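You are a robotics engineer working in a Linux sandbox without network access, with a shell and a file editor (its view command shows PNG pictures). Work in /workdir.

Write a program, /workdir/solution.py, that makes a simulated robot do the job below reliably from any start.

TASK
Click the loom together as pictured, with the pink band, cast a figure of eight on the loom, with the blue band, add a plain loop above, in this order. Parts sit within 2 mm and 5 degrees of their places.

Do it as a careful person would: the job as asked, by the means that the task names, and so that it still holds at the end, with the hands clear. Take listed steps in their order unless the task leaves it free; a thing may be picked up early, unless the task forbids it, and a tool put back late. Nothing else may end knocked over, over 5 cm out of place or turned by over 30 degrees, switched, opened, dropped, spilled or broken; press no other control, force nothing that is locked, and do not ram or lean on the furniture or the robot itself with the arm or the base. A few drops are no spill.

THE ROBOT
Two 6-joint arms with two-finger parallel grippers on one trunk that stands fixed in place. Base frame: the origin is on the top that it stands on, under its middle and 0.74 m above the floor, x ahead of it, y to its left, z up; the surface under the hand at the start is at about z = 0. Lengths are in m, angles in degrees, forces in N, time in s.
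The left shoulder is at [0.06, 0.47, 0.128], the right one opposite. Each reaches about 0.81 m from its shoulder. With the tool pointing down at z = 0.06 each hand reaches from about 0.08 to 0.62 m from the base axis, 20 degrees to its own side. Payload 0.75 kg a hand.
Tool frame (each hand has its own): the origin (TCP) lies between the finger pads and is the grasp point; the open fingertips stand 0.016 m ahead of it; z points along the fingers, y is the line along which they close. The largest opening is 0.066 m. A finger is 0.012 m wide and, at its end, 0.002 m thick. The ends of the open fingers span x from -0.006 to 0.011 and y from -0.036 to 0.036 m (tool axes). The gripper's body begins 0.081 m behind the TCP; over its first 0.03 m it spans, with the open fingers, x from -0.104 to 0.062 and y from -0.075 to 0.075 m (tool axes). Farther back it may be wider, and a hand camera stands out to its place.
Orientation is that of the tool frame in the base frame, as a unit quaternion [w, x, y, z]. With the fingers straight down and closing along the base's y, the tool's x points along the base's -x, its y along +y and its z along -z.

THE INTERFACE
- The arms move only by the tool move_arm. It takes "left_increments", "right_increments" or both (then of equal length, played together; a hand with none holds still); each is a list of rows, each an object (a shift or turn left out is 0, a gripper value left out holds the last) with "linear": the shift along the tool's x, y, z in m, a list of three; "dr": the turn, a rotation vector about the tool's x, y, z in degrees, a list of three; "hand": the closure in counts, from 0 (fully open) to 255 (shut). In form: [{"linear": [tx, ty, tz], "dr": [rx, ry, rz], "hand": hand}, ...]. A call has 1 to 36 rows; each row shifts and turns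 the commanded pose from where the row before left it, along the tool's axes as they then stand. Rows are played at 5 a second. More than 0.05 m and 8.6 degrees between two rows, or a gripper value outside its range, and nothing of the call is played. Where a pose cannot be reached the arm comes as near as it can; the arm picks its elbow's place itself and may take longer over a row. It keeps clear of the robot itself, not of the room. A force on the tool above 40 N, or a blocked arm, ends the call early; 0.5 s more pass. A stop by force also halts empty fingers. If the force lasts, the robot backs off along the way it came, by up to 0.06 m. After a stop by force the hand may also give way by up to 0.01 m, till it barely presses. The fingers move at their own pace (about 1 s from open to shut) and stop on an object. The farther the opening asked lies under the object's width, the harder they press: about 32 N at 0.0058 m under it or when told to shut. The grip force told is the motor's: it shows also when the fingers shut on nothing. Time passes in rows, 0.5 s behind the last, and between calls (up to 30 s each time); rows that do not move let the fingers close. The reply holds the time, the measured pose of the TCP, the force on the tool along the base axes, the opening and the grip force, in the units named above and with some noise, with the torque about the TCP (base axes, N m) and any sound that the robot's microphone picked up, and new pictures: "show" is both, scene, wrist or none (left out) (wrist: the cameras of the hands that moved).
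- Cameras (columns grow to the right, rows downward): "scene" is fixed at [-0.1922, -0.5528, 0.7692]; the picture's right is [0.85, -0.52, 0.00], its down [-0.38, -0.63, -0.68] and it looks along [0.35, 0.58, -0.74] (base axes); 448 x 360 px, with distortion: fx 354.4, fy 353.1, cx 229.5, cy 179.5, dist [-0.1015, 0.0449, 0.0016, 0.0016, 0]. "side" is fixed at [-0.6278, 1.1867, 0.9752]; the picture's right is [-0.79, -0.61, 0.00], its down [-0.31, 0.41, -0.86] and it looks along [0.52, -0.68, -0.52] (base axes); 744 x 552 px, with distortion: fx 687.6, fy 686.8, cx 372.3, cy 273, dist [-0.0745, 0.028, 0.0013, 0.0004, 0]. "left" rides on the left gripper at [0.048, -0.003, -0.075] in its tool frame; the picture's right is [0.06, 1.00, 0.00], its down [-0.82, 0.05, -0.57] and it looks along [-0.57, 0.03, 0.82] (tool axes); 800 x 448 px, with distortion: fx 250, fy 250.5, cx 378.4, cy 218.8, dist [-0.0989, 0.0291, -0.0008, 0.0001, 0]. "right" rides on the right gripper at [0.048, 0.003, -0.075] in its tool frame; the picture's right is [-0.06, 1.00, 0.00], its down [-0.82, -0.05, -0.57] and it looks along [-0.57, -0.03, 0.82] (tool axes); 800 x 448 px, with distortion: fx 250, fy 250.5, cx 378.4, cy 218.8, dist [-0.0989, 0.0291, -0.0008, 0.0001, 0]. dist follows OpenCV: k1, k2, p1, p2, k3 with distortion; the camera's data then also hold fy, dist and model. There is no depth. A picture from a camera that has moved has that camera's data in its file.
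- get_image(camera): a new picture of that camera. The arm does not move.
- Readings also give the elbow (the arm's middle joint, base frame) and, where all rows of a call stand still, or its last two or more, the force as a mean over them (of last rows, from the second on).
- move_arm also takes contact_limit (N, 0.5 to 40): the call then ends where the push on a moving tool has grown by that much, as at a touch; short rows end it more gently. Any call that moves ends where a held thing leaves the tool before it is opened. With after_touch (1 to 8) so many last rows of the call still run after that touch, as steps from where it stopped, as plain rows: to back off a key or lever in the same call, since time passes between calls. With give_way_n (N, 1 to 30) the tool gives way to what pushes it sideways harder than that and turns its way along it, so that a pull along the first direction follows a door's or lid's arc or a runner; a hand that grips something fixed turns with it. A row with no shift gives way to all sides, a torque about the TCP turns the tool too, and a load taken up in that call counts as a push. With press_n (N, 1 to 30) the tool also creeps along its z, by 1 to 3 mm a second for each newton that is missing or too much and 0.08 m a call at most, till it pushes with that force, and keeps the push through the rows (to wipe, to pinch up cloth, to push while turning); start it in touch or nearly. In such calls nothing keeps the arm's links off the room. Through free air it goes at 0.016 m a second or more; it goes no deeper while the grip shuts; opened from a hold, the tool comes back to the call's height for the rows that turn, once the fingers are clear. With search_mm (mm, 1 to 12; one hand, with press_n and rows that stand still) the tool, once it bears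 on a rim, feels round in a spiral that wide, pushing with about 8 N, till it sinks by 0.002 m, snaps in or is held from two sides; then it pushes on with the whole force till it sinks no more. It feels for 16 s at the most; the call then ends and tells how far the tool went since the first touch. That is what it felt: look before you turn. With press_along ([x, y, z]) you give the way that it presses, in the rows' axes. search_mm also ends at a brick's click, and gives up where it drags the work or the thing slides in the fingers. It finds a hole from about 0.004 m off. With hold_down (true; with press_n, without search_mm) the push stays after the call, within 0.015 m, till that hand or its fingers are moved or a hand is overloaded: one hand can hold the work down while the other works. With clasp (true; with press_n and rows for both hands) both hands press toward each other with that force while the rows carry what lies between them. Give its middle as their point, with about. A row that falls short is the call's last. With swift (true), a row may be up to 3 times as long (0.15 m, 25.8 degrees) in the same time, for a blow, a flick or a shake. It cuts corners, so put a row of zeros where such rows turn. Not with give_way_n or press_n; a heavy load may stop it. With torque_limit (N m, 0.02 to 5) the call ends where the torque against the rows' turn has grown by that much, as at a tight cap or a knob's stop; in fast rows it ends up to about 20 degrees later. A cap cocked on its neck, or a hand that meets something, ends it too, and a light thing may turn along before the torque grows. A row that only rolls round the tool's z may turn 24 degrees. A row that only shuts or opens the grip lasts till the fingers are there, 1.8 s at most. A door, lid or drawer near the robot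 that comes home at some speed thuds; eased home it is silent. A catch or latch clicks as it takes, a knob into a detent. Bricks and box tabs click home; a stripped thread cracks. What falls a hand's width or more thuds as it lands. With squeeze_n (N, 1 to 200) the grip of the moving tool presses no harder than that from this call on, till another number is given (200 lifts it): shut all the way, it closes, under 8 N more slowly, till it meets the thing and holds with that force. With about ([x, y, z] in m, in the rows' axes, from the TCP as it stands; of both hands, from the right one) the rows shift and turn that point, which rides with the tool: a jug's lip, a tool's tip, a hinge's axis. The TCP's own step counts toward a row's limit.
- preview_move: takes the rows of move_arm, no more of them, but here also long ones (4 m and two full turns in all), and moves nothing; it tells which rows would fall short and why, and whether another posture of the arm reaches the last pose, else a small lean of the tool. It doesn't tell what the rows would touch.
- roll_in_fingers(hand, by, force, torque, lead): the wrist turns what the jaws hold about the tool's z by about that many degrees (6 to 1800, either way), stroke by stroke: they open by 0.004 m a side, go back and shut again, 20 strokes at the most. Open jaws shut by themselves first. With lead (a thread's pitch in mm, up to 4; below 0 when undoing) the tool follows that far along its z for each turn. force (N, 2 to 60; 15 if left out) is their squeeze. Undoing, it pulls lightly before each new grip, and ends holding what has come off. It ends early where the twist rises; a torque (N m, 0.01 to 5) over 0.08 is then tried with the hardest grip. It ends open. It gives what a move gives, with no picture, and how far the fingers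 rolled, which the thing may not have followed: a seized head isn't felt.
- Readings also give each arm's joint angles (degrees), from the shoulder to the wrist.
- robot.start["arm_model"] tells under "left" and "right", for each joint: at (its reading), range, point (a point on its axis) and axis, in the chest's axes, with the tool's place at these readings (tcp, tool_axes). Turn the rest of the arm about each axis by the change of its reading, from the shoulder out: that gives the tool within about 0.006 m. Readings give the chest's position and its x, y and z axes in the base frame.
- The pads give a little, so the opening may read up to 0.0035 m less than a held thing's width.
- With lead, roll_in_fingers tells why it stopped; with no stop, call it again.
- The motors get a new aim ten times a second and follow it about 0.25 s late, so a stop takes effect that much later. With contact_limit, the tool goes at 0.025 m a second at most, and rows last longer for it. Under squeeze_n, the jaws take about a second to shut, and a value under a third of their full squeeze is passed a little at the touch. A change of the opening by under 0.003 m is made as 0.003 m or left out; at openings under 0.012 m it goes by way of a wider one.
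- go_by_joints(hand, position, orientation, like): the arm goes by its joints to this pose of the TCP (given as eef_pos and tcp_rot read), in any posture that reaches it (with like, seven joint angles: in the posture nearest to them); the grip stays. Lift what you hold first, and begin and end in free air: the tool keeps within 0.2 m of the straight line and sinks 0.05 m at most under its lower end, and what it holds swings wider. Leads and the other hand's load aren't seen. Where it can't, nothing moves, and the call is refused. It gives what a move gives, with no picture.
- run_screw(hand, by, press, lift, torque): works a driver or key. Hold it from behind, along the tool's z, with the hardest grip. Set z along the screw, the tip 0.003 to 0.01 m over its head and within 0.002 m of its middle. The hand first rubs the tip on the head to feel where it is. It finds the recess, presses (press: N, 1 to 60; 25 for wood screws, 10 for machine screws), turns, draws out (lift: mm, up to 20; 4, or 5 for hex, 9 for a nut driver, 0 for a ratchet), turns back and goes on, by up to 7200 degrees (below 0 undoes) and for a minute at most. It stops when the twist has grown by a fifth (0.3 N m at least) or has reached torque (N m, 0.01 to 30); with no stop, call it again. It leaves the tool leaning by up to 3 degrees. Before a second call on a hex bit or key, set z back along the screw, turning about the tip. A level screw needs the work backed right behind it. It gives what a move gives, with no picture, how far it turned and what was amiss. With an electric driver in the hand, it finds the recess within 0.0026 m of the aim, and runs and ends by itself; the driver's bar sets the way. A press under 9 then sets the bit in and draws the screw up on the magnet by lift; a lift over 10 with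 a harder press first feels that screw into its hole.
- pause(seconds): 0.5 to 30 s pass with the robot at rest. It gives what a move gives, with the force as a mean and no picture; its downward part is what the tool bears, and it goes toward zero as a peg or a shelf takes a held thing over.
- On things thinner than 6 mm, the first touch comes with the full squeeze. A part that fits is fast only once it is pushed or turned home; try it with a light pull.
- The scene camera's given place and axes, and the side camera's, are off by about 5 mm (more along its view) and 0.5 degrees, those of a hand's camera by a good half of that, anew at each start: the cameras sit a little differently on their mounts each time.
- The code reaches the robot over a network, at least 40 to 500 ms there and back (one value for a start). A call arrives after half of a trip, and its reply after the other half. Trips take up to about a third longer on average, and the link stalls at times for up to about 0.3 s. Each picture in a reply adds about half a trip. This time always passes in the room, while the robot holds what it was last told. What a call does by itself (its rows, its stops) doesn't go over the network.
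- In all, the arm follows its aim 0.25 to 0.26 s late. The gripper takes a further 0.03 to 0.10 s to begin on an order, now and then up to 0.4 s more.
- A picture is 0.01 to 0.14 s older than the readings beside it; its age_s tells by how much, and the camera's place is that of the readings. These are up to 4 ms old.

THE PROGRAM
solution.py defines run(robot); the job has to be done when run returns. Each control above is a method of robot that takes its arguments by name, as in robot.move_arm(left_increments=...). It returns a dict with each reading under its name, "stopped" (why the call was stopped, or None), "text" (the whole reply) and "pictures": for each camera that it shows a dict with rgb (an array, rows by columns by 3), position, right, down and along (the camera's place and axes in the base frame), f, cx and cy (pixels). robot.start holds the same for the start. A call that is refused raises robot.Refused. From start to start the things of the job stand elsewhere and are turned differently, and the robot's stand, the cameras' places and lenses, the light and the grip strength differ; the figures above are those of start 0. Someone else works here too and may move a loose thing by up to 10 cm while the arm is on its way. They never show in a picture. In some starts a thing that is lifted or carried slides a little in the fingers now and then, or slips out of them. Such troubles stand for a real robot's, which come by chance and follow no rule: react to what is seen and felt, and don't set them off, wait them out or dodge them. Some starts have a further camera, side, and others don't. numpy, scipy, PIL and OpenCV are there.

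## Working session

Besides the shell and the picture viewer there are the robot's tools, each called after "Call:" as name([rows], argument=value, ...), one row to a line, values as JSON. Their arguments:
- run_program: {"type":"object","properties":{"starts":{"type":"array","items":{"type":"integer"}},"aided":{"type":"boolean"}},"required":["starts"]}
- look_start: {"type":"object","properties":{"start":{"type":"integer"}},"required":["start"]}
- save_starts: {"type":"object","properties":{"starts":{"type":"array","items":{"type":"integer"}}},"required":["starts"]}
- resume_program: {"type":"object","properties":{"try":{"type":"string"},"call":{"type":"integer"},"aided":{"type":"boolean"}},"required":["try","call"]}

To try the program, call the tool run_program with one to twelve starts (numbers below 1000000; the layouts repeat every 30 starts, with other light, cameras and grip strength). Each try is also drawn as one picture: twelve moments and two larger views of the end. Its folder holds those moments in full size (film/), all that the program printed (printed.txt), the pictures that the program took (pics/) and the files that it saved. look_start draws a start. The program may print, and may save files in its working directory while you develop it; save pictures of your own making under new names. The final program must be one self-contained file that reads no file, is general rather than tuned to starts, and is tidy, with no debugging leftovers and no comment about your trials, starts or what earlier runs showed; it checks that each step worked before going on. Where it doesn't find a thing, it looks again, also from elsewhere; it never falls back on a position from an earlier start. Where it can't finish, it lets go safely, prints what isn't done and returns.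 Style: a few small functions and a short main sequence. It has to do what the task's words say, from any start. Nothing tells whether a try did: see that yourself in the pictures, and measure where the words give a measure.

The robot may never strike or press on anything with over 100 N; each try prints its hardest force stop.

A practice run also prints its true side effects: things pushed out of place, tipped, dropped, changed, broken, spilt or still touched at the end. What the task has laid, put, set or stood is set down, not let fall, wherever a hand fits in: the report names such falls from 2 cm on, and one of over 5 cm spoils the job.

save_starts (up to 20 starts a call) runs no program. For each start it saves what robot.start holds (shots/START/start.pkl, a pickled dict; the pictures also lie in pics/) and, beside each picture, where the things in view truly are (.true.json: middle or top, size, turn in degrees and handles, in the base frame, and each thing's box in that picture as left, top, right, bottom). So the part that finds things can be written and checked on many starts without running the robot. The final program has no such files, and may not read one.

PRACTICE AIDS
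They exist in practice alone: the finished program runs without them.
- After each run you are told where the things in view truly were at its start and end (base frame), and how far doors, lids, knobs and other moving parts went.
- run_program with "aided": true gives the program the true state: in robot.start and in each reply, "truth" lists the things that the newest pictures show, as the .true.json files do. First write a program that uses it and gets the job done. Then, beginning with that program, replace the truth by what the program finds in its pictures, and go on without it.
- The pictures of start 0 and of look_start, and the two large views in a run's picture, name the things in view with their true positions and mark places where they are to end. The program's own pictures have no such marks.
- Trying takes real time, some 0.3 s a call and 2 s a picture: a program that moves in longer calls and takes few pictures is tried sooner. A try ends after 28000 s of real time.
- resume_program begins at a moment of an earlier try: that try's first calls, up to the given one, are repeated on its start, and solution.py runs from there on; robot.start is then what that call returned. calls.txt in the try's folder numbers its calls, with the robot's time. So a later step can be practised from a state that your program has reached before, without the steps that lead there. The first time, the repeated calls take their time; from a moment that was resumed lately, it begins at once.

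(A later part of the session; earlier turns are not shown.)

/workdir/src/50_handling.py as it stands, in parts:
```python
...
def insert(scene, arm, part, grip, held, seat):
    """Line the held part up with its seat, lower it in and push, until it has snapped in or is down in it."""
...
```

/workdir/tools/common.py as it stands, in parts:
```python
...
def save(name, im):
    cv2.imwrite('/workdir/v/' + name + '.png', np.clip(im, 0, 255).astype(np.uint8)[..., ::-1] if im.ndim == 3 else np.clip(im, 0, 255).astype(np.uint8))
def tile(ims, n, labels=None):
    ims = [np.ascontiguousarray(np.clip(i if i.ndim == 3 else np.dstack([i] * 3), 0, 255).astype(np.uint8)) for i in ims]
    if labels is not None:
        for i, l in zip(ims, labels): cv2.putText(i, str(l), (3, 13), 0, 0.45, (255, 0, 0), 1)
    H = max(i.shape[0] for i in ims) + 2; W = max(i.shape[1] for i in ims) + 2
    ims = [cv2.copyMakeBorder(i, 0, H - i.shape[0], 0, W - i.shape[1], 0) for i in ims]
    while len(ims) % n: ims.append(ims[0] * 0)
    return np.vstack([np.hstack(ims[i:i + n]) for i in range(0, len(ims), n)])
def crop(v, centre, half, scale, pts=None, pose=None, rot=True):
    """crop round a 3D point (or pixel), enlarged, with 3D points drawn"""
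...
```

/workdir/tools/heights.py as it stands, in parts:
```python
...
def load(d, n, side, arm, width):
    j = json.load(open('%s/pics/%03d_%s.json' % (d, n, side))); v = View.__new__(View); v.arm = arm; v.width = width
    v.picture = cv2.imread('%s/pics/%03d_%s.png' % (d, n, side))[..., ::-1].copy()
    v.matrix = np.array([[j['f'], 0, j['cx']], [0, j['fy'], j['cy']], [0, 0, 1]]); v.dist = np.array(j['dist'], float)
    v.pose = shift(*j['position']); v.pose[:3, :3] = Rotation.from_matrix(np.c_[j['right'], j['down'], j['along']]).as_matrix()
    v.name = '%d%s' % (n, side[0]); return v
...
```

Call:
run_program(starts=[180,181,182,183,184,185,186,187,188,189])

```text
start 180: the program ran to its end; ended at 1605 s after 1174 calls; force stops 0; side effects: none; picture: runs/090_start180/film.png
truly, at the start (base frame, m): cross piece middle [0.259, -0.112, 0.005], turned -147.0 degrees; cross piece middle [0.063, -0.325, 0.005], turned 63.0 degrees; cross piece middle [0.353, -0.039, 0.005], turned -43.0 degrees; cross piece middle [0.254, -0.192, 0.005], turned 102.0 degrees; peg bar middle [0.09, 0.2, 0.004], turned 172.0 degrees; peg bar middle [0.325, 0.124, 0.004], turned -117.0 degrees; peg bar middle [0.196, 0.273, 0.004], turned -77.0 degrees; peg bar middle [0.254, 0.211, 0.004], turned 84.0 degrees; loom board middle [0.185, -0.03, 0.009], turned -90.0 degrees; blue band middle [0.295, -0.056, 0.015]; leaflet middle [0.505, 0.191, 0.133], turned -93.0 degrees; cast-on chart middle [0.449, -0.25, 0.089], turned -90.0 degrees
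truly, at the end (base frame, m): cross piece middle [0.185, 0.0, 0.019], turned -90.0 degrees; cross piece middle [0.185, -0.12, 0.019], turned 90.0 degrees; cross piece middle [0.185, -0.06, 0.019], turned -90.0 degrees; cross piece middle [0.185, 0.06, 0.019], turned 90.0 degrees; peg bar middle [0.202, 0.03, 0.026], turned -90.0 degrees; peg bar middle [0.168, -0.09, 0.026], turned -90.0 degrees; peg bar middle [0.202, -0.09, 0.026], turned -90.0 degrees; peg bar middle [0.168, 0.03, 0.026], turned -90.0 degrees; pink band middle [0.202, -0.131, 0.027]; loom board middle [0.185, -0.03, 0.009], turned -90.0 degrees; blue band middle [0.202, -0.13, 0.031]; cast-on chart middle [0.449, -0.25, 0.089], turned -90.0 degrees; notebook middle [0.485, -0.59, 0.007], turned -82.0 degrees; leaflet middle [0.505, 0.191, 0.133], turned -93.0 degrees
Trying again, as the right arm was stopped (stopped in row 8 (right hand): the held thing left the tool; the commanded pose is now the measured one).
Trying again, as a cross piece was missed.
Trying again, as the left arm was stopped (stopped in row 6 (left hand): the held thing left the tool; the commanded pose is now the measured one).

start 181: the program ran to its end; ended at 1151 s after 853 calls; force stops 0; side effects: none; picture: runs/090_start181/film.png
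truly, at the start (base frame, m): cross piece middle [0.208, -0.308, 0.005], turned 66.0 degrees; cross piece middle [0.273, -0.407, 0.005], turned -111.0 degrees; cross piece middle [0.301, -0.509, 0.005], turned -59.0 degrees; cross piece middle [0.023, -0.247, 0.005], turned 26.0 degrees; peg bar middle [0.132, 0.087, 0.004], turned -156.0 degrees; peg bar middle [0.317, 0.181, 0.004], turned 170.0 degrees; peg bar middle [0.108, -0.13, 0.004], turned -57.0 degrees; peg bar middle [0.331, 0.072, 0.004], turned 157.0 degrees; loom board middle [0.235, -0.13, 0.009], turned -90.0 degrees; leaflet middle [0.562, 0.028, 0.133], turned -88.0 degrees; cast-on chart middle [0.499, -0.35, 0.089], turned -90.0 degrees
truly, at the end (base frame, m): cross piece middle [0.235, -0.04, 0.019], turned 90.0 degrees; cross piece middle [0.235, -0.22, 0.019], turned -90.0 degrees; cross piece middle [0.235, -0.16, 0.019], turned -90.0 degrees; cross piece middle [0.235, -0.1, 0.019], turned 90.0 degrees; peg bar middle [0.218, -0.19, 0.026], turned -90.0 degrees; peg bar middle [0.252, -0.07, 0.026], turned -90.0 degrees; peg bar middle [0.218, -0.07, 0.026], turned -90.0 degrees; peg bar middle [0.252, -0.19, 0.026], turned -90.0 degrees; pink band middle [0.252, -0.231, 0.026]; loom board middle [0.235, -0.13, 0.009], turned -90.0 degrees; blue band middle [0.252, -0.23, 0.03]; cast-on chart middle [0.499, -0.35, 0.089], turned -90.0 degrees; notebook middle [0.535, -0.69, 0.007], turned -82.0 degrees

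start 182: the program ran to its end; ended at 1240 s after 993 calls; force stops 0; side effects: none; picture: runs/090_start182/film.png
truly, at the start (base frame, m): cross piece middle [0.1, -0.345, 0.005], turned 169.0 degrees; cross piece middle [0.136, 0.032, 0.005], turned -2.0 degrees; cross piece middle [0.282, -0.235, 0.005], turned -80.0 degrees; cross piece middle [0.079, -0.181, 0.005], turned 95.0 degrees; peg bar middle [0.286, 0.38, 0.004], turned -67.0 degrees; peg bar middle [0.218, 0.236, 0.004], turned -6.0 degrees; peg bar middle [0.157, 0.352, 0.004], turned -2.0 degrees; peg bar middle [0.377, 0.269, 0.004], turned -148.0 degrees; pink band middle [0.345, 0.046, 0.015]; loom board middle [0.235, 0.02, 0.009], turned -90.0 degrees; blue band middle [0.345, -0.006, 0.015]; leaflet middle [0.555, 0.193, 0.133], turned -92.0 degrees; cast-on chart middle [0.499, -0.2, 0.089], turned -90.0 degrees
truly, at the end (base frame, m): cross piece middle [0.235, -0.07, 0.019], turned 89.0 degrees; cross piece middle [0.235, 0.11, 0.019], turned -90.0 degrees; cross piece middle [0.235, -0.01, 0.019], turned -90.0 degrees; cross piece middle [0.235, 0.05, 0.019], turned 90.0 degrees; peg bar middle [0.252, -0.04, 0.026], turned -90.0 degrees; peg bar middle [0.218, -0.04, 0.026], turned -90.0 degrees; peg bar middle [0.252, 0.08, 0.026], turned -90.0 degrees; peg bar middle [0.218, 0.08, 0.026], turned -90.0 degrees; pink band middle [0.252, -0.081, 0.025]; loom board middle [0.235, 0.02, 0.009], turned -90.0 degrees; blue band middle [0.252, -0.08, 0.031]; notebook middle [0.535, -0.54, 0.007], turned -82.0 degrees; cast-on chart middle [0.499, -0.2, 0.089], turned -90.0 degrees; leaflet middle [0.555, 0.193, 0.133], turned -92.0 degrees

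start 183: the program ran to its end; ended at 1257 s after 832 calls; force stops 0; side effects: none; picture: runs/090_start183/film.png
truly, at the start (base frame, m): cross piece middle [0.365, -0.222, 0.005], turned -135.0 degrees; cross piece middle [0.441, -0.213, 0.005], turned -27.0 degrees; cross piece middle [0.063, -0.197, 0.005], turned -14.0 degrees; cross piece middle [0.403, -0.315, 0.005], turned 155.0 degrees; peg bar middle [0.353, 0.03, 0.004], turned 128.0 degrees; peg bar middle [0.17, 0.121, 0.004], turned -58.0 degrees; peg bar middle [0.35, 0.182, 0.004], turned 92.0 degrees; peg bar middle [0.124, -0.074, 0.004], turned 177.0 degrees; loom board middle [0.285, -0.13, 0.009], turned -90.0 degrees; leaflet middle [0.61, 0.037, 0.133], turned -89.0 degrees; cast-on chart middle [0.549, -0.35, 0.089], turned -90.0 degrees
truly, at the end (base frame, m): cross piece middle [0.285, -0.1, 0.019], turned -90.0 degrees; cross piece middle [0.285, -0.22, 0.019], turned -90.0 degrees; cross piece middle [0.285, -0.04, 0.019], turned -90.0 degrees; cross piece middle [0.285, -0.16, 0.019], turned 90.0 degrees; peg bar middle [0.302, -0.19, 0.026], turned -90.0 degrees; peg bar middle [0.268, -0.07, 0.026], turned -90.0 degrees; peg bar middle [0.268, -0.19, 0.026], turned -90.0 degrees; peg bar middle [0.302, -0.07, 0.026], turned -90.0 degrees; pink band middle [0.302, -0.231, 0.025]; loom board middle [0.285, -0.13, 0.009], turned -90.0 degrees; blue band middle [0.302, -0.23, 0.03]; cast-on chart middle [0.549, -0.35, 0.089], turned -90.0 degrees

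start 184: the program ran to its end; ended at 1249 s after 1053 calls; force stops 0; side effects: none; picture: runs/090_start184/film.png
truly, at the start (base frame, m): cross piece middle [0.109, -0.275, 0.005], turned -168.0 degrees; cross piece middle [0.325, -0.079, 0.005], turned -87.0 degrees; cross piece middle [0.387, 0.051, 0.005], turned -165.0 degrees; cross piece middle [0.358, -0.15, 0.005], turned 139.0 degrees; peg bar middle [0.235, 0.34, 0.004], turned -115.0 degrees; peg bar middle [0.381, 0.211, 0.004], turned 111.0 degrees; peg bar middle [0.111, 0.2, 0.004], turned -3.0 degrees; peg bar middle [0.236, 0.221, 0.004], turned -24.0 degrees; loom board middle [0.235, 0.02, 0.009], turned -90.0 degrees; cast-on chart middle [0.499, -0.2, 0.089], turned -90.0 degrees; leaflet middle [0.542, 0.216, 0.133], turned -89.0 degrees
truly, at the end (base frame, m): cross piece middle [0.235, -0.01, 0.019], turned -90.0 degrees; cross piece middle [0.235, -0.07, 0.019], turned -90.0 degrees; cross piece middle [0.235, 0.11, 0.019], turned -91.0 degrees; cross piece middle [0.235, 0.05, 0.019], turned 90.0 degrees; peg bar middle [0.218, 0.08, 0.026], turned -90.0 degrees; peg bar middle [0.218, -0.04, 0.026], turned -90.0 degrees; peg bar middle [0.252, -0.04, 0.026], turned -90.0 degrees; peg bar middle [0.252, 0.08, 0.026], turned -90.0 degrees; pink band middle [0.252, -0.081, 0.025]; loom board middle [0.235, 0.02, 0.009], turned -90.0 degrees; blue band middle [0.252, -0.08, 0.03]; notebook middle [0.535, -0.54, 0.007], turned -82.0 degrees; cast-on chart middle [0.499, -0.2, 0.089], turned -90.0 degrees; leaflet middle [0.542, 0.216, 0.133], turned -89.0 degrees
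Trying again, as a cross piece was not where it had been.

start 185: the program ran to its end; ended at 1406 s after 992 calls; force stops 0; side effects: none; picture: runs/090_start185/film.png
truly, at the start (base frame, m): cross piece middle [0.336, -0.202, 0.005], turned -152.0 degrees; cross piece middle [0.384, -0.126, 0.005], turned 164.0 degrees; cross piece middle [0.388, 0.143, 0.005], turned -76.0 degrees; cross piece middle [0.431, -0.176, 0.005], turned -40.0 degrees; peg bar middle [0.087, 0.13, 0.004], turned -131.0 degrees; peg bar middle [0.232, 0.246, 0.004], turned 150.0 degrees; peg bar middle [0.256, 0.353, 0.004], turned 11.0 degrees; peg bar middle [0.386, 0.21, 0.004], turned -13.0 degrees; loom board middle [0.285, 0.02, 0.009], turned -90.0 degrees; leaflet middle [0.598, 0.263, 0.133], turned -93.0 degrees; cast-on chart middle [0.549, -0.2, 0.089], turned -90.0 degrees
truly, at the end (base frame, m): cross piece middle [0.285, 0.05, 0.019], turned -90.0 degrees; cross piece middle [0.285, -0.01, 0.019], turned 90.0 degrees; cross piece middle [0.285, 0.11, 0.019], turned -90.0 degrees; cross piece middle [0.285, -0.07, 0.019], turned -90.0 degrees; peg bar middle [0.268, -0.04, 0.026], turned -90.0 degrees; peg bar middle [0.302, 0.08, 0.026], turned -90.0 degrees; peg bar middle [0.268, 0.08, 0.026], turned -90.0 degrees; peg bar middle [0.302, -0.04, 0.026], turned -90.0 degrees; pink band middle [0.363, -0.142, 0.004]; loom board middle [0.285, 0.02, 0.009], turned -90.0 degrees; notebook middle [0.585, -0.54, 0.007], turned -82.0 degrees; leaflet middle [0.598, 0.263, 0.133], turned -93.0 degrees; cast-on chart middle [0.549, -0.2, 0.089], turned -90.0 degrees
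Stopped, as the pink band did not go round the pegs. Not done: the pink figure of eight, the blue loop.

start 186: the program ran to its end; ended at 2137 s after 1442 calls; force stops 0; side effects: none; picture: runs/090_start186/film.png
truly, at the start (base frame, m): cross piece middle [0.041, -0.154, 0.005], turned 99.0 degrees; cross piece middle [0.138, -0.232, 0.005], turned 178.0 degrees; cross piece middle [0.391, 0.083, 0.005], turned 86.0 degrees; cross piece middle [0.068, -0.335, 0.005], turned -116.0 degrees; peg bar middle [0.319, 0.151, 0.004], turned -34.0 degrees; peg bar middle [0.087, 0.129, 0.004], turned -27.0 degrees; peg bar middle [0.254, 0.329, 0.004], turned -46.0 degrees; peg bar middle [0.408, 0.165, 0.004], turned 91.0 degrees; loom board middle [0.235, 0.02, 0.009], turned -90.0 degrees; leaflet middle [0.532, 0.219, 0.133], turned -88.0 degrees; cast-on chart middle [0.499, -0.2, 0.089], turned -90.0 degrees
truly, at the end (base frame, m): cross piece middle [0.235, 0.05, 0.019], turned 90.0 degrees; cross piece middle [0.235, -0.01, 0.019], turned 90.0 degrees; cross piece middle [0.235, 0.11, 0.019], turned -90.0 degrees; cross piece middle [0.235, -0.07, 0.019], turned -90.0 degrees; peg bar middle [0.252, -0.04, 0.026], turned -90.0 degrees; peg bar middle [0.218, 0.08, 0.026], turned -90.0 degrees; peg bar middle [0.252, 0.08, 0.026], turned -90.0 degrees; peg bar middle [0.218, -0.04, 0.026], turned -90.0 degrees; pink band middle [0.252, -0.081, 0.026]; loom board middle [0.235, 0.02, 0.009], turned -90.0 degrees; blue band middle [0.252, -0.08, 0.029]; notebook middle [0.535, -0.54, 0.007], turned -82.0 degrees; leaflet middle [0.532, 0.219, 0.133], turned -88.0 degrees; cast-on chart middle [0.499, -0.2, 0.089],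 turned -90.0 degrees
Trying again, as a peg bar was not where it had been.
Trying again, as a peg bar did not snap in.

start 187: the program ran to its end; ended at 1612 s after 1101 calls; force stops 0; side effects: none; picture: runs/090_start187/film.png
truly, at the start (base frame, m): cross piece middle [0.171, -0.223, 0.005], turned -178.0 degrees; cross piece middle [0.117, -0.347, 0.005], turned -79.0 degrees; cross piece middle [0.322, -0.272, 0.005], turned -39.0 degrees; cross piece middle [0.364, 0.04, 0.005], turned 118.0 degrees; peg bar middle [0.151, 0.063, 0.004], turned 28.0 degrees; peg bar middle [0.185, 0.222, 0.004], turned 73.0 degrees; peg bar middle [0.33, 0.159, 0.004], turned 137.0 degrees; peg bar middle [0.167, -0.115, 0.004], turned 91.0 degrees; loom board middle [0.285, -0.08, 0.009], turned -90.0 degrees; leaflet middle [0.548, 0.187, 0.133], turned -79.0 degrees; cast-on chart middle [0.549, -0.3, 0.089], turned -90.0 degrees
truly, at the end (base frame, m): cross piece middle [0.285, 0.01, 0.019], turned -90.0 degrees; cross piece middle [0.285, -0.11, 0.019], turned -90.0 degrees; cross piece middle [0.285, -0.05, 0.019], turned -90.0 degrees; cross piece middle [0.285, -0.17, 0.019], turned 90.0 degrees; peg bar middle [0.302, -0.02, 0.026], turned -90.0 degrees; peg bar middle [0.268, -0.02, 0.026], turned -90.0 degrees; peg bar middle [0.302, -0.14, 0.026], turned -90.0 degrees; peg bar middle [0.268, -0.14, 0.026], turned -90.0 degrees; pink band middle [0.302, -0.181, 0.027]; loom board middle [0.285, -0.08, 0.009], turned -90.0 degrees; blue band middle [0.302, -0.18, 0.03]; cast-on chart middle [0.549, -0.3, 0.089], turned -90.0 degrees; leaflet middle [0.548, 0.187, 0.133], turned -79.0 degrees; notebook middle [0.585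, -0.64, 0.007], turned -82.0 degrees
Trying again, as a cross piece was not where it had been.

start 188: the program ran to its end; ended at 1399 s after 1110 calls; force stops 0; side effects: none; picture: runs/090_start188/film.png
truly, at the start (base frame, m): cross piece middle [0.295, -0.263, 0.005], turned 96.0 degrees; cross piece middle [0.096, -0.175, 0.005], turned -55.0 degrees; cross piece middle [0.301, -0.432, 0.005], turned -24.0 degrees; cross piece middle [0.358, -0.135, 0.005], turned 123.0 degrees; peg bar middle [0.104, 0.066, 0.004], turned -8.0 degrees; peg bar middle [0.218, 0.181, 0.004], turned 32.0 degrees; peg bar middle [0.075, 0.219, 0.004], turned 1.0 degrees; peg bar middle [0.243, 0.077, 0.004], turned -179.0 degrees; loom board middle [0.185, -0.13, 0.009], turned -90.0 degrees; cast-on chart middle [0.449, -0.35, 0.089], turned -90.0 degrees
truly, at the end (base frame, m): cross piece middle [0.185, -0.16, 0.019], turned 90.0 degrees; cross piece middle [0.185, -0.1, 0.019], turned -90.0 degrees; cross piece middle [0.185, -0.04, 0.019], turned -90.0 degrees; cross piece middle [0.185, -0.22, 0.019], turned -90.0 degrees; peg bar middle [0.168, -0.19, 0.026], turned -90.0 degrees; peg bar middle [0.168, -0.07, 0.026], turned -90.0 degrees; peg bar middle [0.226, -0.237, 0.017], turned -88.0 degrees; peg bar middle [0.202, -0.07, 0.026], turned -90.0 degrees; pink band middle [0.229, -0.275, 0.017]; loom board middle [0.185, -0.13, 0.009], turned -90.0 degrees; blue band middle [0.242, -0.3, 0.001]; cast-on chart middle [0.449, -0.35, 0.089], turned -90.0 degrees; notebook middle [0.485, -0.69, 0.007], turned -82.0 degrees
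Trying again, as a cross piece was not where it had been.
Stopped, as the blue band did not go round the pegs. Not done: the blue loop.

start 189: the program ran to its end; ended at 1541 s after 1242 calls; force stops 0; side effects: none; picture: runs/090_start189/film.png
truly, at the start (base frame, m): cross piece middle [0.13, -0.055, 0.005], turned 71.0 degrees; cross piece middle [0.272, -0.155, 0.005], turned -75.0 degrees; cross piece middle [0.214, -0.207, 0.005], turned -4.0 degrees; cross piece middle [0.182, -0.333, 0.005], turned 37.0 degrees; peg bar middle [0.146, 0.069, 0.004], turned -86.0 degrees; peg bar middle [0.361, 0.374, 0.004], turned -80.0 degrees; peg bar middle [0.362, 0.087, 0.004], turned 87.0 degrees; peg bar middle [0.155, 0.278, 0.004], turned -1.0 degrees; loom board middle [0.285, 0.07, 0.009], turned -90.0 degrees; cast-on chart middle [0.549, -0.15, 0.089], turned -90.0 degrees; leaflet middle [0.566, 0.294, 0.133], turned -85.0 degrees
truly, at the end (base frame, m): cross piece middle [0.285, 0.16, 0.019], turned 91.0 degrees; cross piece middle [0.285, -0.02, 0.019], turned -90.0 degrees; cross piece middle [0.285, 0.04, 0.019], turned -90.0 degrees; cross piece middle [0.285, 0.1, 0.019], turned 90.0 degrees; peg bar middle [0.302, 0.01, 0.026], turned -90.0 degrees; peg bar middle [0.302, 0.13, 0.026], turned -90.0 degrees; peg bar middle [0.268, 0.13, 0.026], turned -90.0 degrees; peg bar middle [0.268, 0.01, 0.026], turned -90.0 degrees; pink band middle [0.302, -0.031, 0.025]; loom board middle [0.285, 0.07, 0.009], turned -90.0 degrees; blue band middle [0.302, -0.03, 0.028]; leaflet middle [0.566, 0.294, 0.133], turned -85.0 degrees; notebook middle [0.585, -0.49, 0.007], turned -82.0 degrees
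Trying again, as the left arm was stopped (stopped in row 5 (left hand): the held thing left the tool; the commanded pose is now the measured one).
```

```bash
cd /workdir; cat /tmp/full.py; for s in 185 188; do echo == $s; ls runs/090_start$s/pics | grep png | sort -n | tail -45 | tr '\n' ' '; echo; done; cat runs/090_start185/pics/$(ls runs/090_start185/pics | grep json | sort -n | tail -1)
```

```text
import sys, glob, cv2, numpy as np, json
sys.path.insert(0,'/workdir/tools')
from common import tile, save
s=float(sys.argv[1]); cols=int(sys.argv[2]); d=glob.glob('/workdir/runs/%s_start%s'%tuple(sys.argv[3].split('/')))[0]
ims=[];lab=[]
for n in sys.argv[4].split(','):
    f=glob.glob(d+'/pics/%03d_*t.png'%int(n))[0]
    im=cv2.imread(f)[...,::-1].astype(np.float32); ims.append(cv2.resize(im,None,fx=s,fy=s,interpolation=cv2.INTER_AREA)); lab.append(f.split('/')[-1][:-4])
    j=json.load(open(f[:-3]+'json')); p=np.array(j['position']); a=np.array(j['along'])
    print(n, p.round(3), 'looks at', (p-a*p[2]/a[2]).round(3))
save('a',tile(ims,cols,lab))
== 185
426_right.png 471_left.png 486_left.png 503_left.png 515_left.png 531_left.png 572_left.png 585_left.png 603_right.png 618_right.png 632_right.png 658_left.png 674_left.png 688_left.png 701_left.png 709_left.png 719_left.png 738_left.png 743_left.png 749_left.png 771_left.png 796_right.png 810_right.png 823_right.png 828_right.png 832_right.png 847_right.png 856_left.png 867_left.png 874_left.png 885_left.png 890_left.png 903_left.png 915_left.png 933_left.png 940_left.png 951_left.png 956_left.png 970_left.png 977_left.png 992_left.png 1002_left.png 1012_left.png 1019_left.png 1028_left.png 
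== 188
693_left.png 698_left.png 717_left.png 748_right.png 763_right.png 775_right.png 792_right.png 806_right.png 833_right.png 850_right.png 862_right.png 875_right.png 889_right.png 910_right.png 915_right.png 928_right.png 938_left.png 948_left.png 959_left.png 961_left.png 978_left.png 981_left.png 983_left.png 992_right.png 996_right.png 1012_right.png 1018_left.png 1026_left.png 1033_left.png 1039_left.png 1062_left.png 1067_left.png 1073_left.png 1079_left.png 1087_left.png 1095_left.png 1100_left.png 1106_left.png 1111_left.png 1116_left.png 1123_left.png 1130_left.png 1135_left.png 1140_left.png 1146_left.png 
{"position": [0.2969, -0.0239, 0.144], "right": [-0.9998, -0.0217, 0.0061], "down": [-0.0218, 0.9997, -0.0091], "along": [-0.0059, -0.0092, -0.9999], "f": 250.0, "cx": 378.4, "cy": 218.8, "fy": 250.5, "dist": [-0.0989, 0.0291, -0.0008, 0.0001, 0], "model": "radial", "age_s": 0.037}
```

```bash
cd /workdir; cat dev/hooks.py
```

```text
# ================= dev hooks
import pickle, time, copy, traceback, base64
np.set_printoptions(precision=2, suppress=True, linewidth=200)
MOST = [30, 9000]; VAR = [0.25, 0.5, 0.5]; TRACE = []; VIEWS = []; CALLS = []; EXTRA = {}; TRUTH = []
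def say(*a):
    with open('dbg.txt', 'a') as f: print(*a, file=f)
def trouble_seen(scene, arm, trouble):
    print('TROUBLE', SPY.n + BASE_CALL, trouble, 'w=%.4f' % arm.width); say('TROUBLE', SPY.n + BASE_CALL, trouble, arm.width, arm.pose[:3, 3] / MM, arm.reply['text'][-300:] if arm.reply['stopped'] else '')
    checkpoint(scene, 'trouble'); EXTRA['troubles'] = EXTRA.get('troubles', 0) + 1
    if EXTRA['troubles'] > MOST[0]: raise SystemExit('too many troubles')
class Spy:
    def __init__(s, r): s.r = r; s.start = r.start; s.Refused = r.Refused; s.n = 0; s.pics = {}; s.t = 0
    def __getattr__(s, k):
        f = getattr(s.r, k)
        def g(**kw):
            if s.t > MOST[1]: raise SystemExit('too long')
            o = f(**kw); s.n += 1; s.t = o.get('t', s.t)
            if 'truth' in o: s.truth = o['truth']; TRUTH.append((s.n, o['truth']))
            for c in o.get('pictures', {}): s.pics[c] = s.pics.get(c, 0) + 1
            CALLS.append((k, kw, {a: b for a, b in o.items() if a not in ('pictures',)}))
            if o.get('stopped') or 'sound' in o.get('text', '') or 'heard' in o.get('text', ''):
                say('   [call %d t=%s]' % (s.n + BASE_CALL, s.t), o.get('stopped'), [l for l in o['text'].split('\n') if 'sound' in l or 'heard' in l])
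            return o
        return g
def note_view(v):
    v.name = '%s%d' % (v.arm.side[0], SPY.pics[v.arm.side]); v.call = SPY.n
    VIEWS.append(v)
    if len(VIEWS) > 34: [VIEWS[-5].__dict__.pop(k, 0) for k in ('grain', 'free', 'last', 'sparkle')]
def note_calibration(scene, sights, views):
    EXTRA['sights'] = [(v.name, own, seen, w) for v, own, seen, w in sights]
def arm_state(a): return {k: v for k, v in a.__dict__.items() if k not in ('robot', 'reply', 'open_view')}
def scene_state(sc): return dict(arms=[arm_state(a) for a in sc.arms], rest={k: v for k, v in sc.__dict__.items() if k not in ('robot', 'arms', 'casting')})
def pack(st):
    r = st['rest']; r.pop('heights'); r['failed'] = []; r['fixed'] = np.float16(r['fixed'])
    for k in ('loose', 'seated'): r[k] = [(type(p).__name__, p.__dict__) for p in r[k]]
    return st
def unpack(r):
    r['fixed'] = r['heights'] = np.float64(r['fixed'])
    for k in ('loose', 'seated'):
        L = []
        for n, d in r[k]:
            p = globals()[n].__new__(globals()[n]); p.__dict__.update(d); L.append(p)
        r[k] = L
    return r
def checkpoint(sc, name):
    say('  ck', name, SPY.n + BASE_CALL)
    pickle.dump(pack(scene_state(sc)), open('ck_%d.pkl' % (SPY.n + BASE_CALL), 'wb'))
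def restore(robot):
    import zlib
    st = pickle.loads(zlib.decompress(base64.b64decode(STATE)))
    sc = Scene.__new__(Scene); sc.robot = robot; sc.__dict__.update(unpack(st['rest'])); sc.arms = []
    for d in st['arms']:
        a = Arm.__new__(Arm); a.__dict__.update(d); [a.__dict__.setdefault(*kv) for kv in (('driven', np.ones(6, bool)), ('sense', np.zeros(6)), ('slack', SLACK), ('snapped', False), ('load', NOTHING))]; a.robot = robot; a.reply = robot.start; sc.arms.append(a); a.open_view = View(a, robot.get_image(camera=a.side)['pictures'][a.side]); a.open_view.width = FULL_OPEN
    sc.casting = None; sc.map_parts(); sc.__dict__.setdefault('failed', []); sc.__dict__.setdefault('done', len(sc.seated))
    return sc
_run = globals().get("run")
def run(robot):
    global SPY
    SPY = Spy(robot); t0 = time.process_time()
    if STATE:
        g = globals(); cls = Scene
        def make(r):
            g['Scene'] = cls; sc = restore(r); cls.prepare = lambda s: []; return sc
        if not globals().get('OWN_RESTORE'): g['Scene'] = make
    try: _run(SPY)
    except BaseException as e: say(traceback.format_exc()); print('CRASH', repr(e)[:150])
    vs = [dict({k: x for k, x in v.__dict__.items() if k not in ('picture', 'arm', 'free', 'last', 'grain', 'sparkle') and not k.startswith('_')}, arm=arm_state(v.arm)) for v in VIEWS]
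    pickle.dump(dict(trace=TRACE, views=vs, calls=CALLS, extra=EXTRA, truth=TRUTH), open('log.pkl', 'wb'))
    print('cpu %.0f calls %d t %.0f' % (time.process_time() - t0, SPY.n, SPY.t))
```

```bash
cd /workdir && cat > /tmp/crop.py <<'E'
import sys, glob, cv2, numpy as np, json
sys.path.insert(0,'/workdir/tools')
from common import tile, save
# crop.py run/start x y z half scale cols n,n,...
d=glob.glob('/workdir/runs/%s_start%s'%tuple(sys.argv[1].split('/')))[0]
P=np.array(list(map(float,sys.argv[2:5]))); h=int(sys.argv[5]); s=float(sys.argv[6]); cols=int(sys.argv[7])
ims=[];lab=[]
for n in sys.argv[8].split(','):
    f=glob.glob(d+'/pics/%03d_*t.png'%int(n))[0]
    im=cv2.imread(f)[...,::-1].astype(np.float32)
    j=json.load(open(f[:-3]+'json')); q=np.array([j['right'],j['down'],j['along']])@(P-j['position'])
    x,y=j['cx']+j['f']*q[0]/q[2], j['cy']+j['f']*q[1]/q[2]
    M=np.array([[s,0,(h-x)*s],[0,s,(h-y)*s]])
    ims.append(cv2.warpAffine(im,M,(int(2*h*s),int(2*h*s)),flags=cv2.INTER_CUBIC)); lab.append(f.split('/')[-1][:-4])
save(sys.argv[9] if len(sys.argv)>9 else 'a',tile(ims,cols,lab))
E
python /tmp/crop.py 090/185 0.302 -0.085 0.037 55 2.6 5 856,867,874,885,890,903,915,933,940,951,956,970,977,992,1002,1012,1019,1028 a
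python /tmp/crop.py 090/188 0.202 -0.235 0.037 60 2.4 5 938,948,959,961,978,981,983,1018,1026,1033,1039,1062,1067,1073,1079,1087,1095,1100,1106,1146 b
```

```text
(no output)
```

View /workdir/v/a.png

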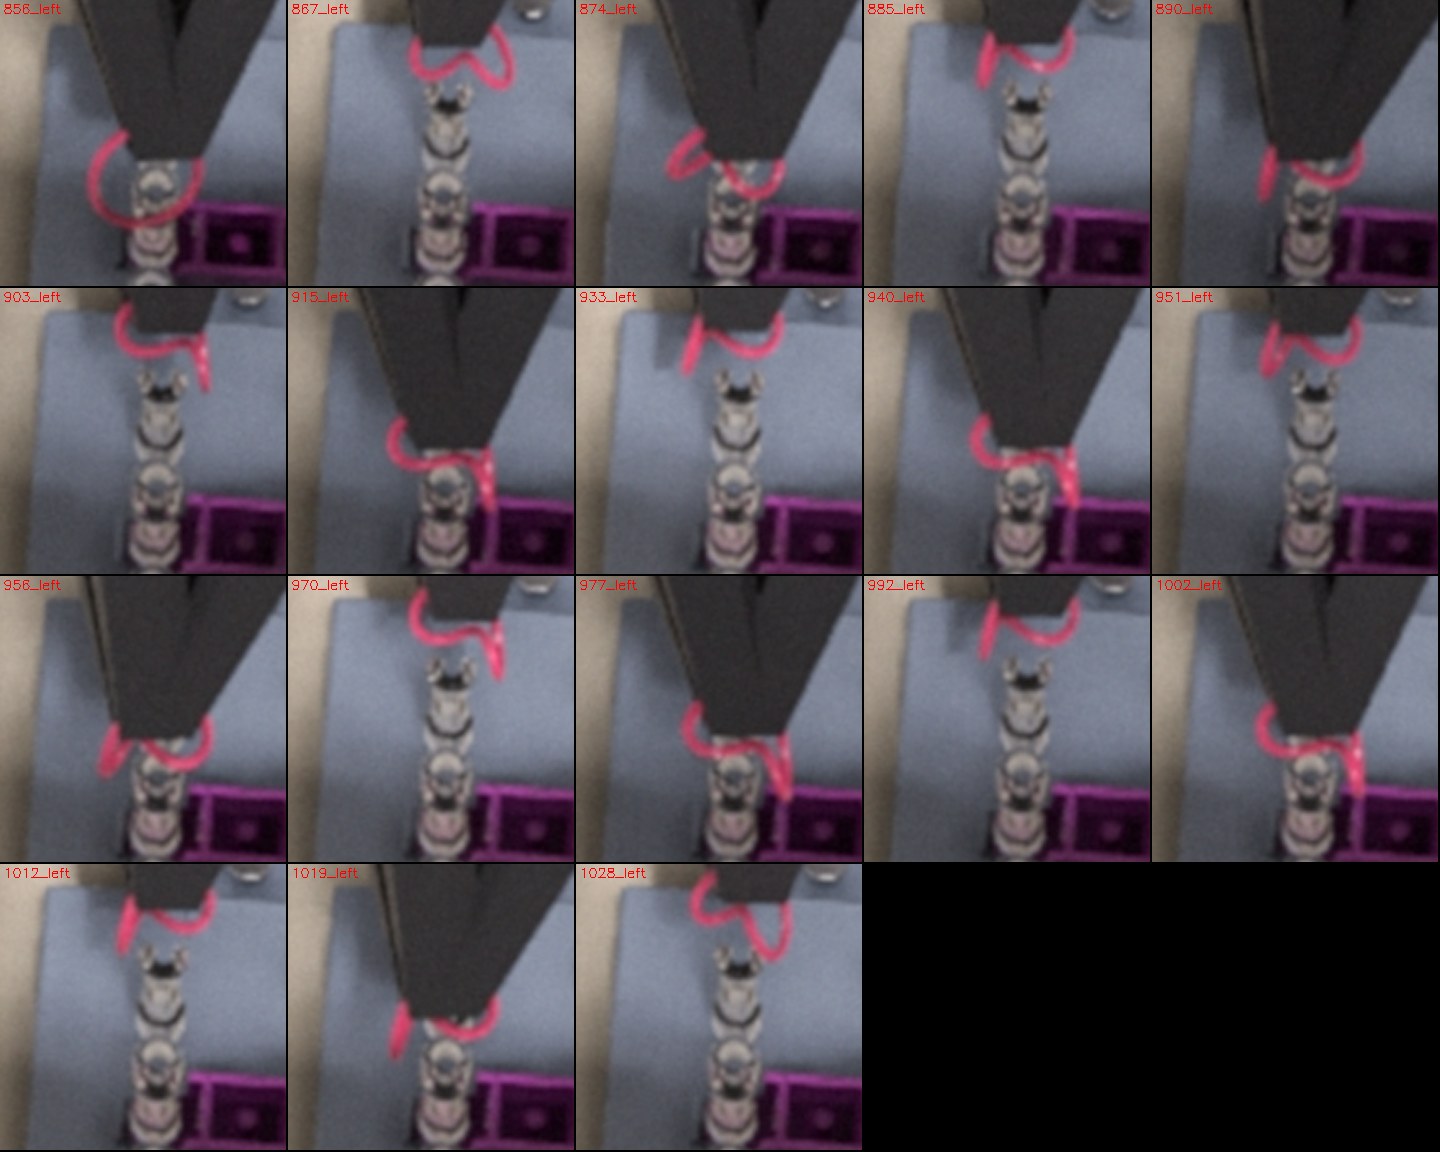

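View /workdir/v/b.png

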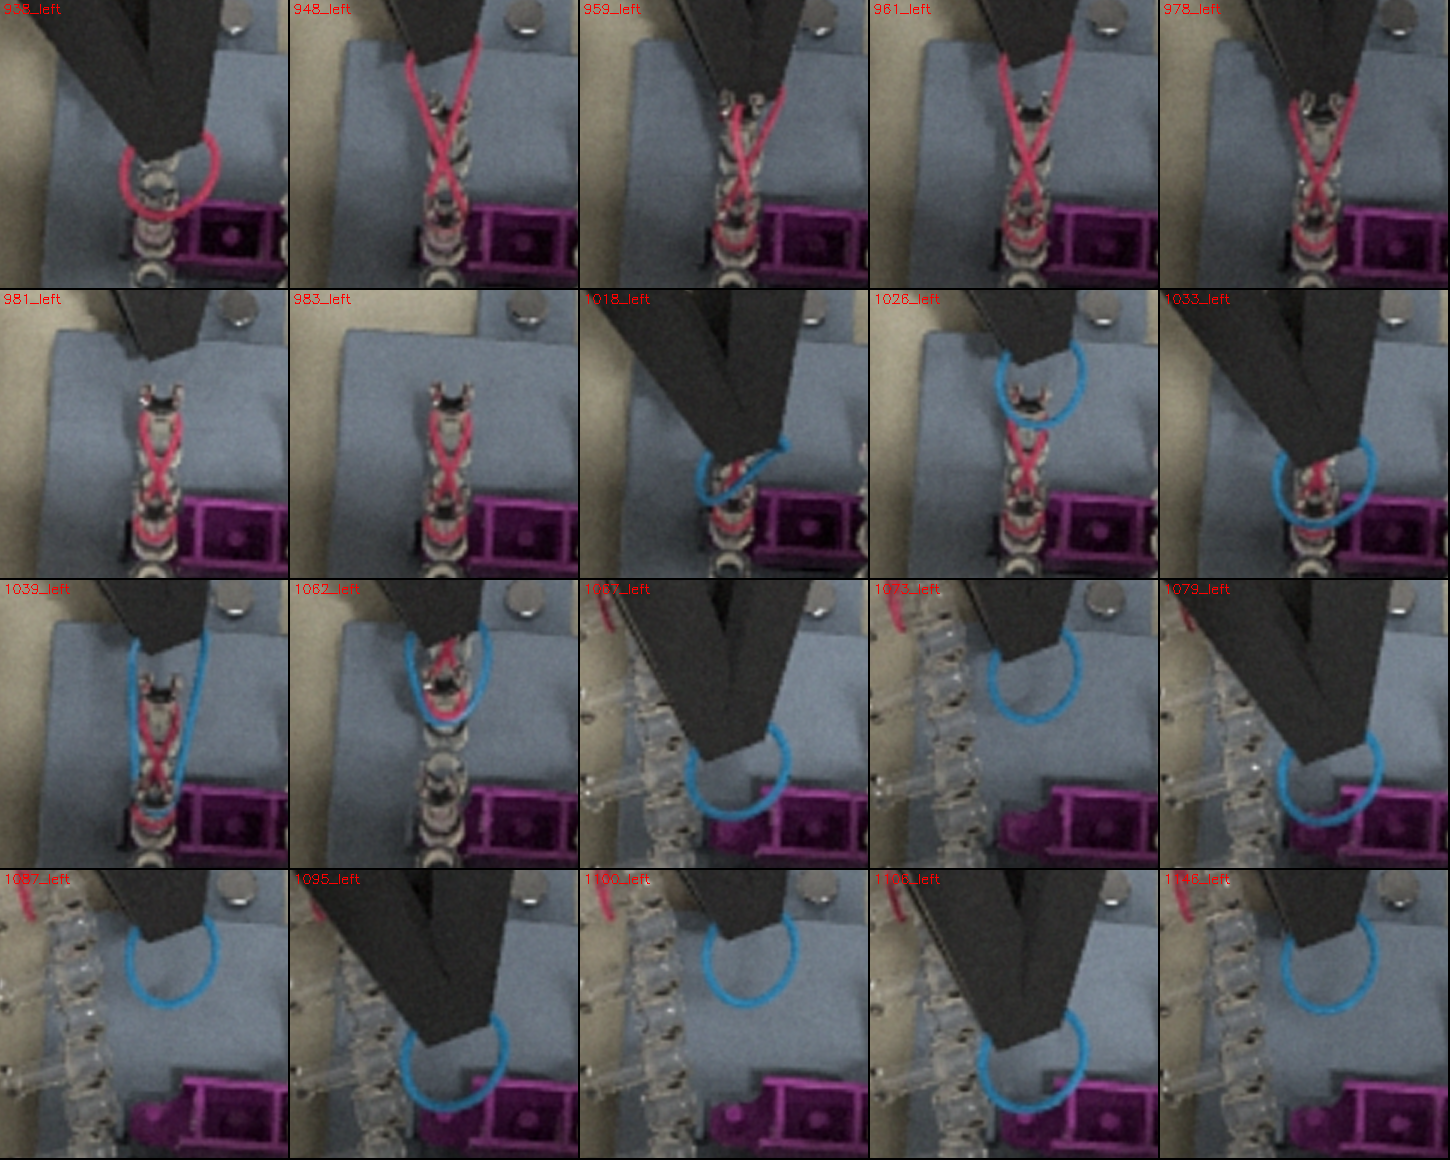

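```bash
cd /workdir; python /tmp/crop.py 090/188 0.202 -0.215 0.037 110 1.65 4 938,983,1026,1033,1039,1062,1067,1073 a; sed -n '995,1035p' runs/090_start188/calls.txt | tr '\n' ';'; echo; tail -3 runs/090_start188/calls.txt; echo; sed -n '815,840p' runs/090_start185/calls.txt | tr '\n' ';'; echo; cat dev/m24.py
```

```text
995 1204.4 s move_arm;996 1205.4 s move_arm;997 1206.3 s move_arm;998 1207.3 s move_arm;999 1208.3 s move_arm;1000 1209.2 s move_arm;1001 1210.2 s move_arm;1002 1211.8 s move_arm;1003 1212.8 s move_arm;1004 1213.7 s move_arm;1005 1214.5 s move_arm;1006 1215.5 s move_arm;1007 1217.9 s move_arm;1008 1224.2 s move_arm;1009 1226.2 s move_arm;1010 1227.0 s move_arm;1011 1228.8 s move_arm;1012 1230.4 s move_arm;1013 1232.0 s move_arm;1014 1232.9 s move_arm;1015 1234.5 s move_arm;1016 1235.3 s move_arm;1017 1236.3 s move_arm;1018 1238.6 s move_arm;1019 1245.0 s move_arm;1020 1246.0 s move_arm;1021 1248.0 s move_arm;1022 1248.7 s move_arm;1023 1250.5 s move_arm;1024 1252.1 s move_arm;1025 1253.7 s move_arm;1026 1254.7 s move_arm;1027 1256.2 s move_arm;1028 1257.2 s move_arm;1029 1258.0 s move_arm;1030 1259.0 s move_arm;1031 1261.3 s move_arm;1032 1263.3 s move_arm;1033 1264.3 s move_arm;1034 1265.2 s move_arm;1035 1266.2 s move_arm;
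1108 1390.8 s preview_move
1109 1397.0 s move_arm
1110 1399.0 s move_arm

815 1094.2 s move_arm;816 1100.6 s move_arm;817 1102.7 s move_arm;818 1103.7 s move_arm;819 1104.5 s move_arm;820 1106.4 s move_arm;821 1108.0 s move_arm;822 1109.1 s move_arm;823 1110.7 s move_arm;824 1113.7 s move_arm;825 1116.8 s move_arm;826 1119.8 s move_arm;827 1121.4 s move_arm;828 1122.5 s move_arm;829 1123.3 s move_arm;830 1124.4 s move_arm;831 1126.8 s move_arm;832 1129.1 s move_arm;833 1131.1 s move_arm;834 1132.0 s move_arm;835 1133.9 s move_arm;836 1135.5 s move_arm;837 1136.5 s move_arm;838 1138.2 s move_arm;839 1141.2 s move_arm;840 1144.3 s move_arm;

def run(robot):
    pics = {'right': robot.start['pictures']['left']}
    robot.start = dict(robot.start, pictures=pics)
    arm = Arm(robot, 'right')
    start = arm.pose; tip = carry(start, TIP); R = np.eye(4); R[:3, :3] = start[:3, :3]
    arm.sense = np.sign(arm.solve(shift(z=-0.002) @ start) - arm.joints); arm.driven[:] = True
    arm.aim = arm.joints + arm.sense * SLACK
    print(arm.joints, start[:3, 2]); j6 = arm.joints[5]
    def go(dx, dy, dz, roll=0, lean=0, look=True):
        roll = min(roll, 166 - j6)
        goal = shift(*tip + np.array([dy, -dx, dz]) * MM) @ turn('x', lean) @ R @ turn('z', roll) @ shift(*-TIP)
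        if not arm.reaches(goal): print('unreachable', dx, dy, dz, roll, lean); return
        arm.move(goal, stride=0.005); arm.settle(goal, 1.5, 1.5, 4)
        if look: robot.get_image(camera='left')
    if PRE: go(*PRE, look=False)
    w = arm.width; arm.grip(0.004); print('width', w, arm.width)
    for step in PLAN:
        if step[0] == 'wait': robot.pause(seconds=step[1]); robot.get_image(camera='left')
        elif step[0] == 'open': arm.grip(step[1]); robot.get_image(camera='left')
        else: go(*step)
PRE = (0, 0, -1, 0, -6)
B = (10, 0, 0)
PLAN = [B, (6, 8, -3, 45), B, (6, 12, -3, 60), B, (6, 15, -3, 80), B, (13, 0, 30)]
```

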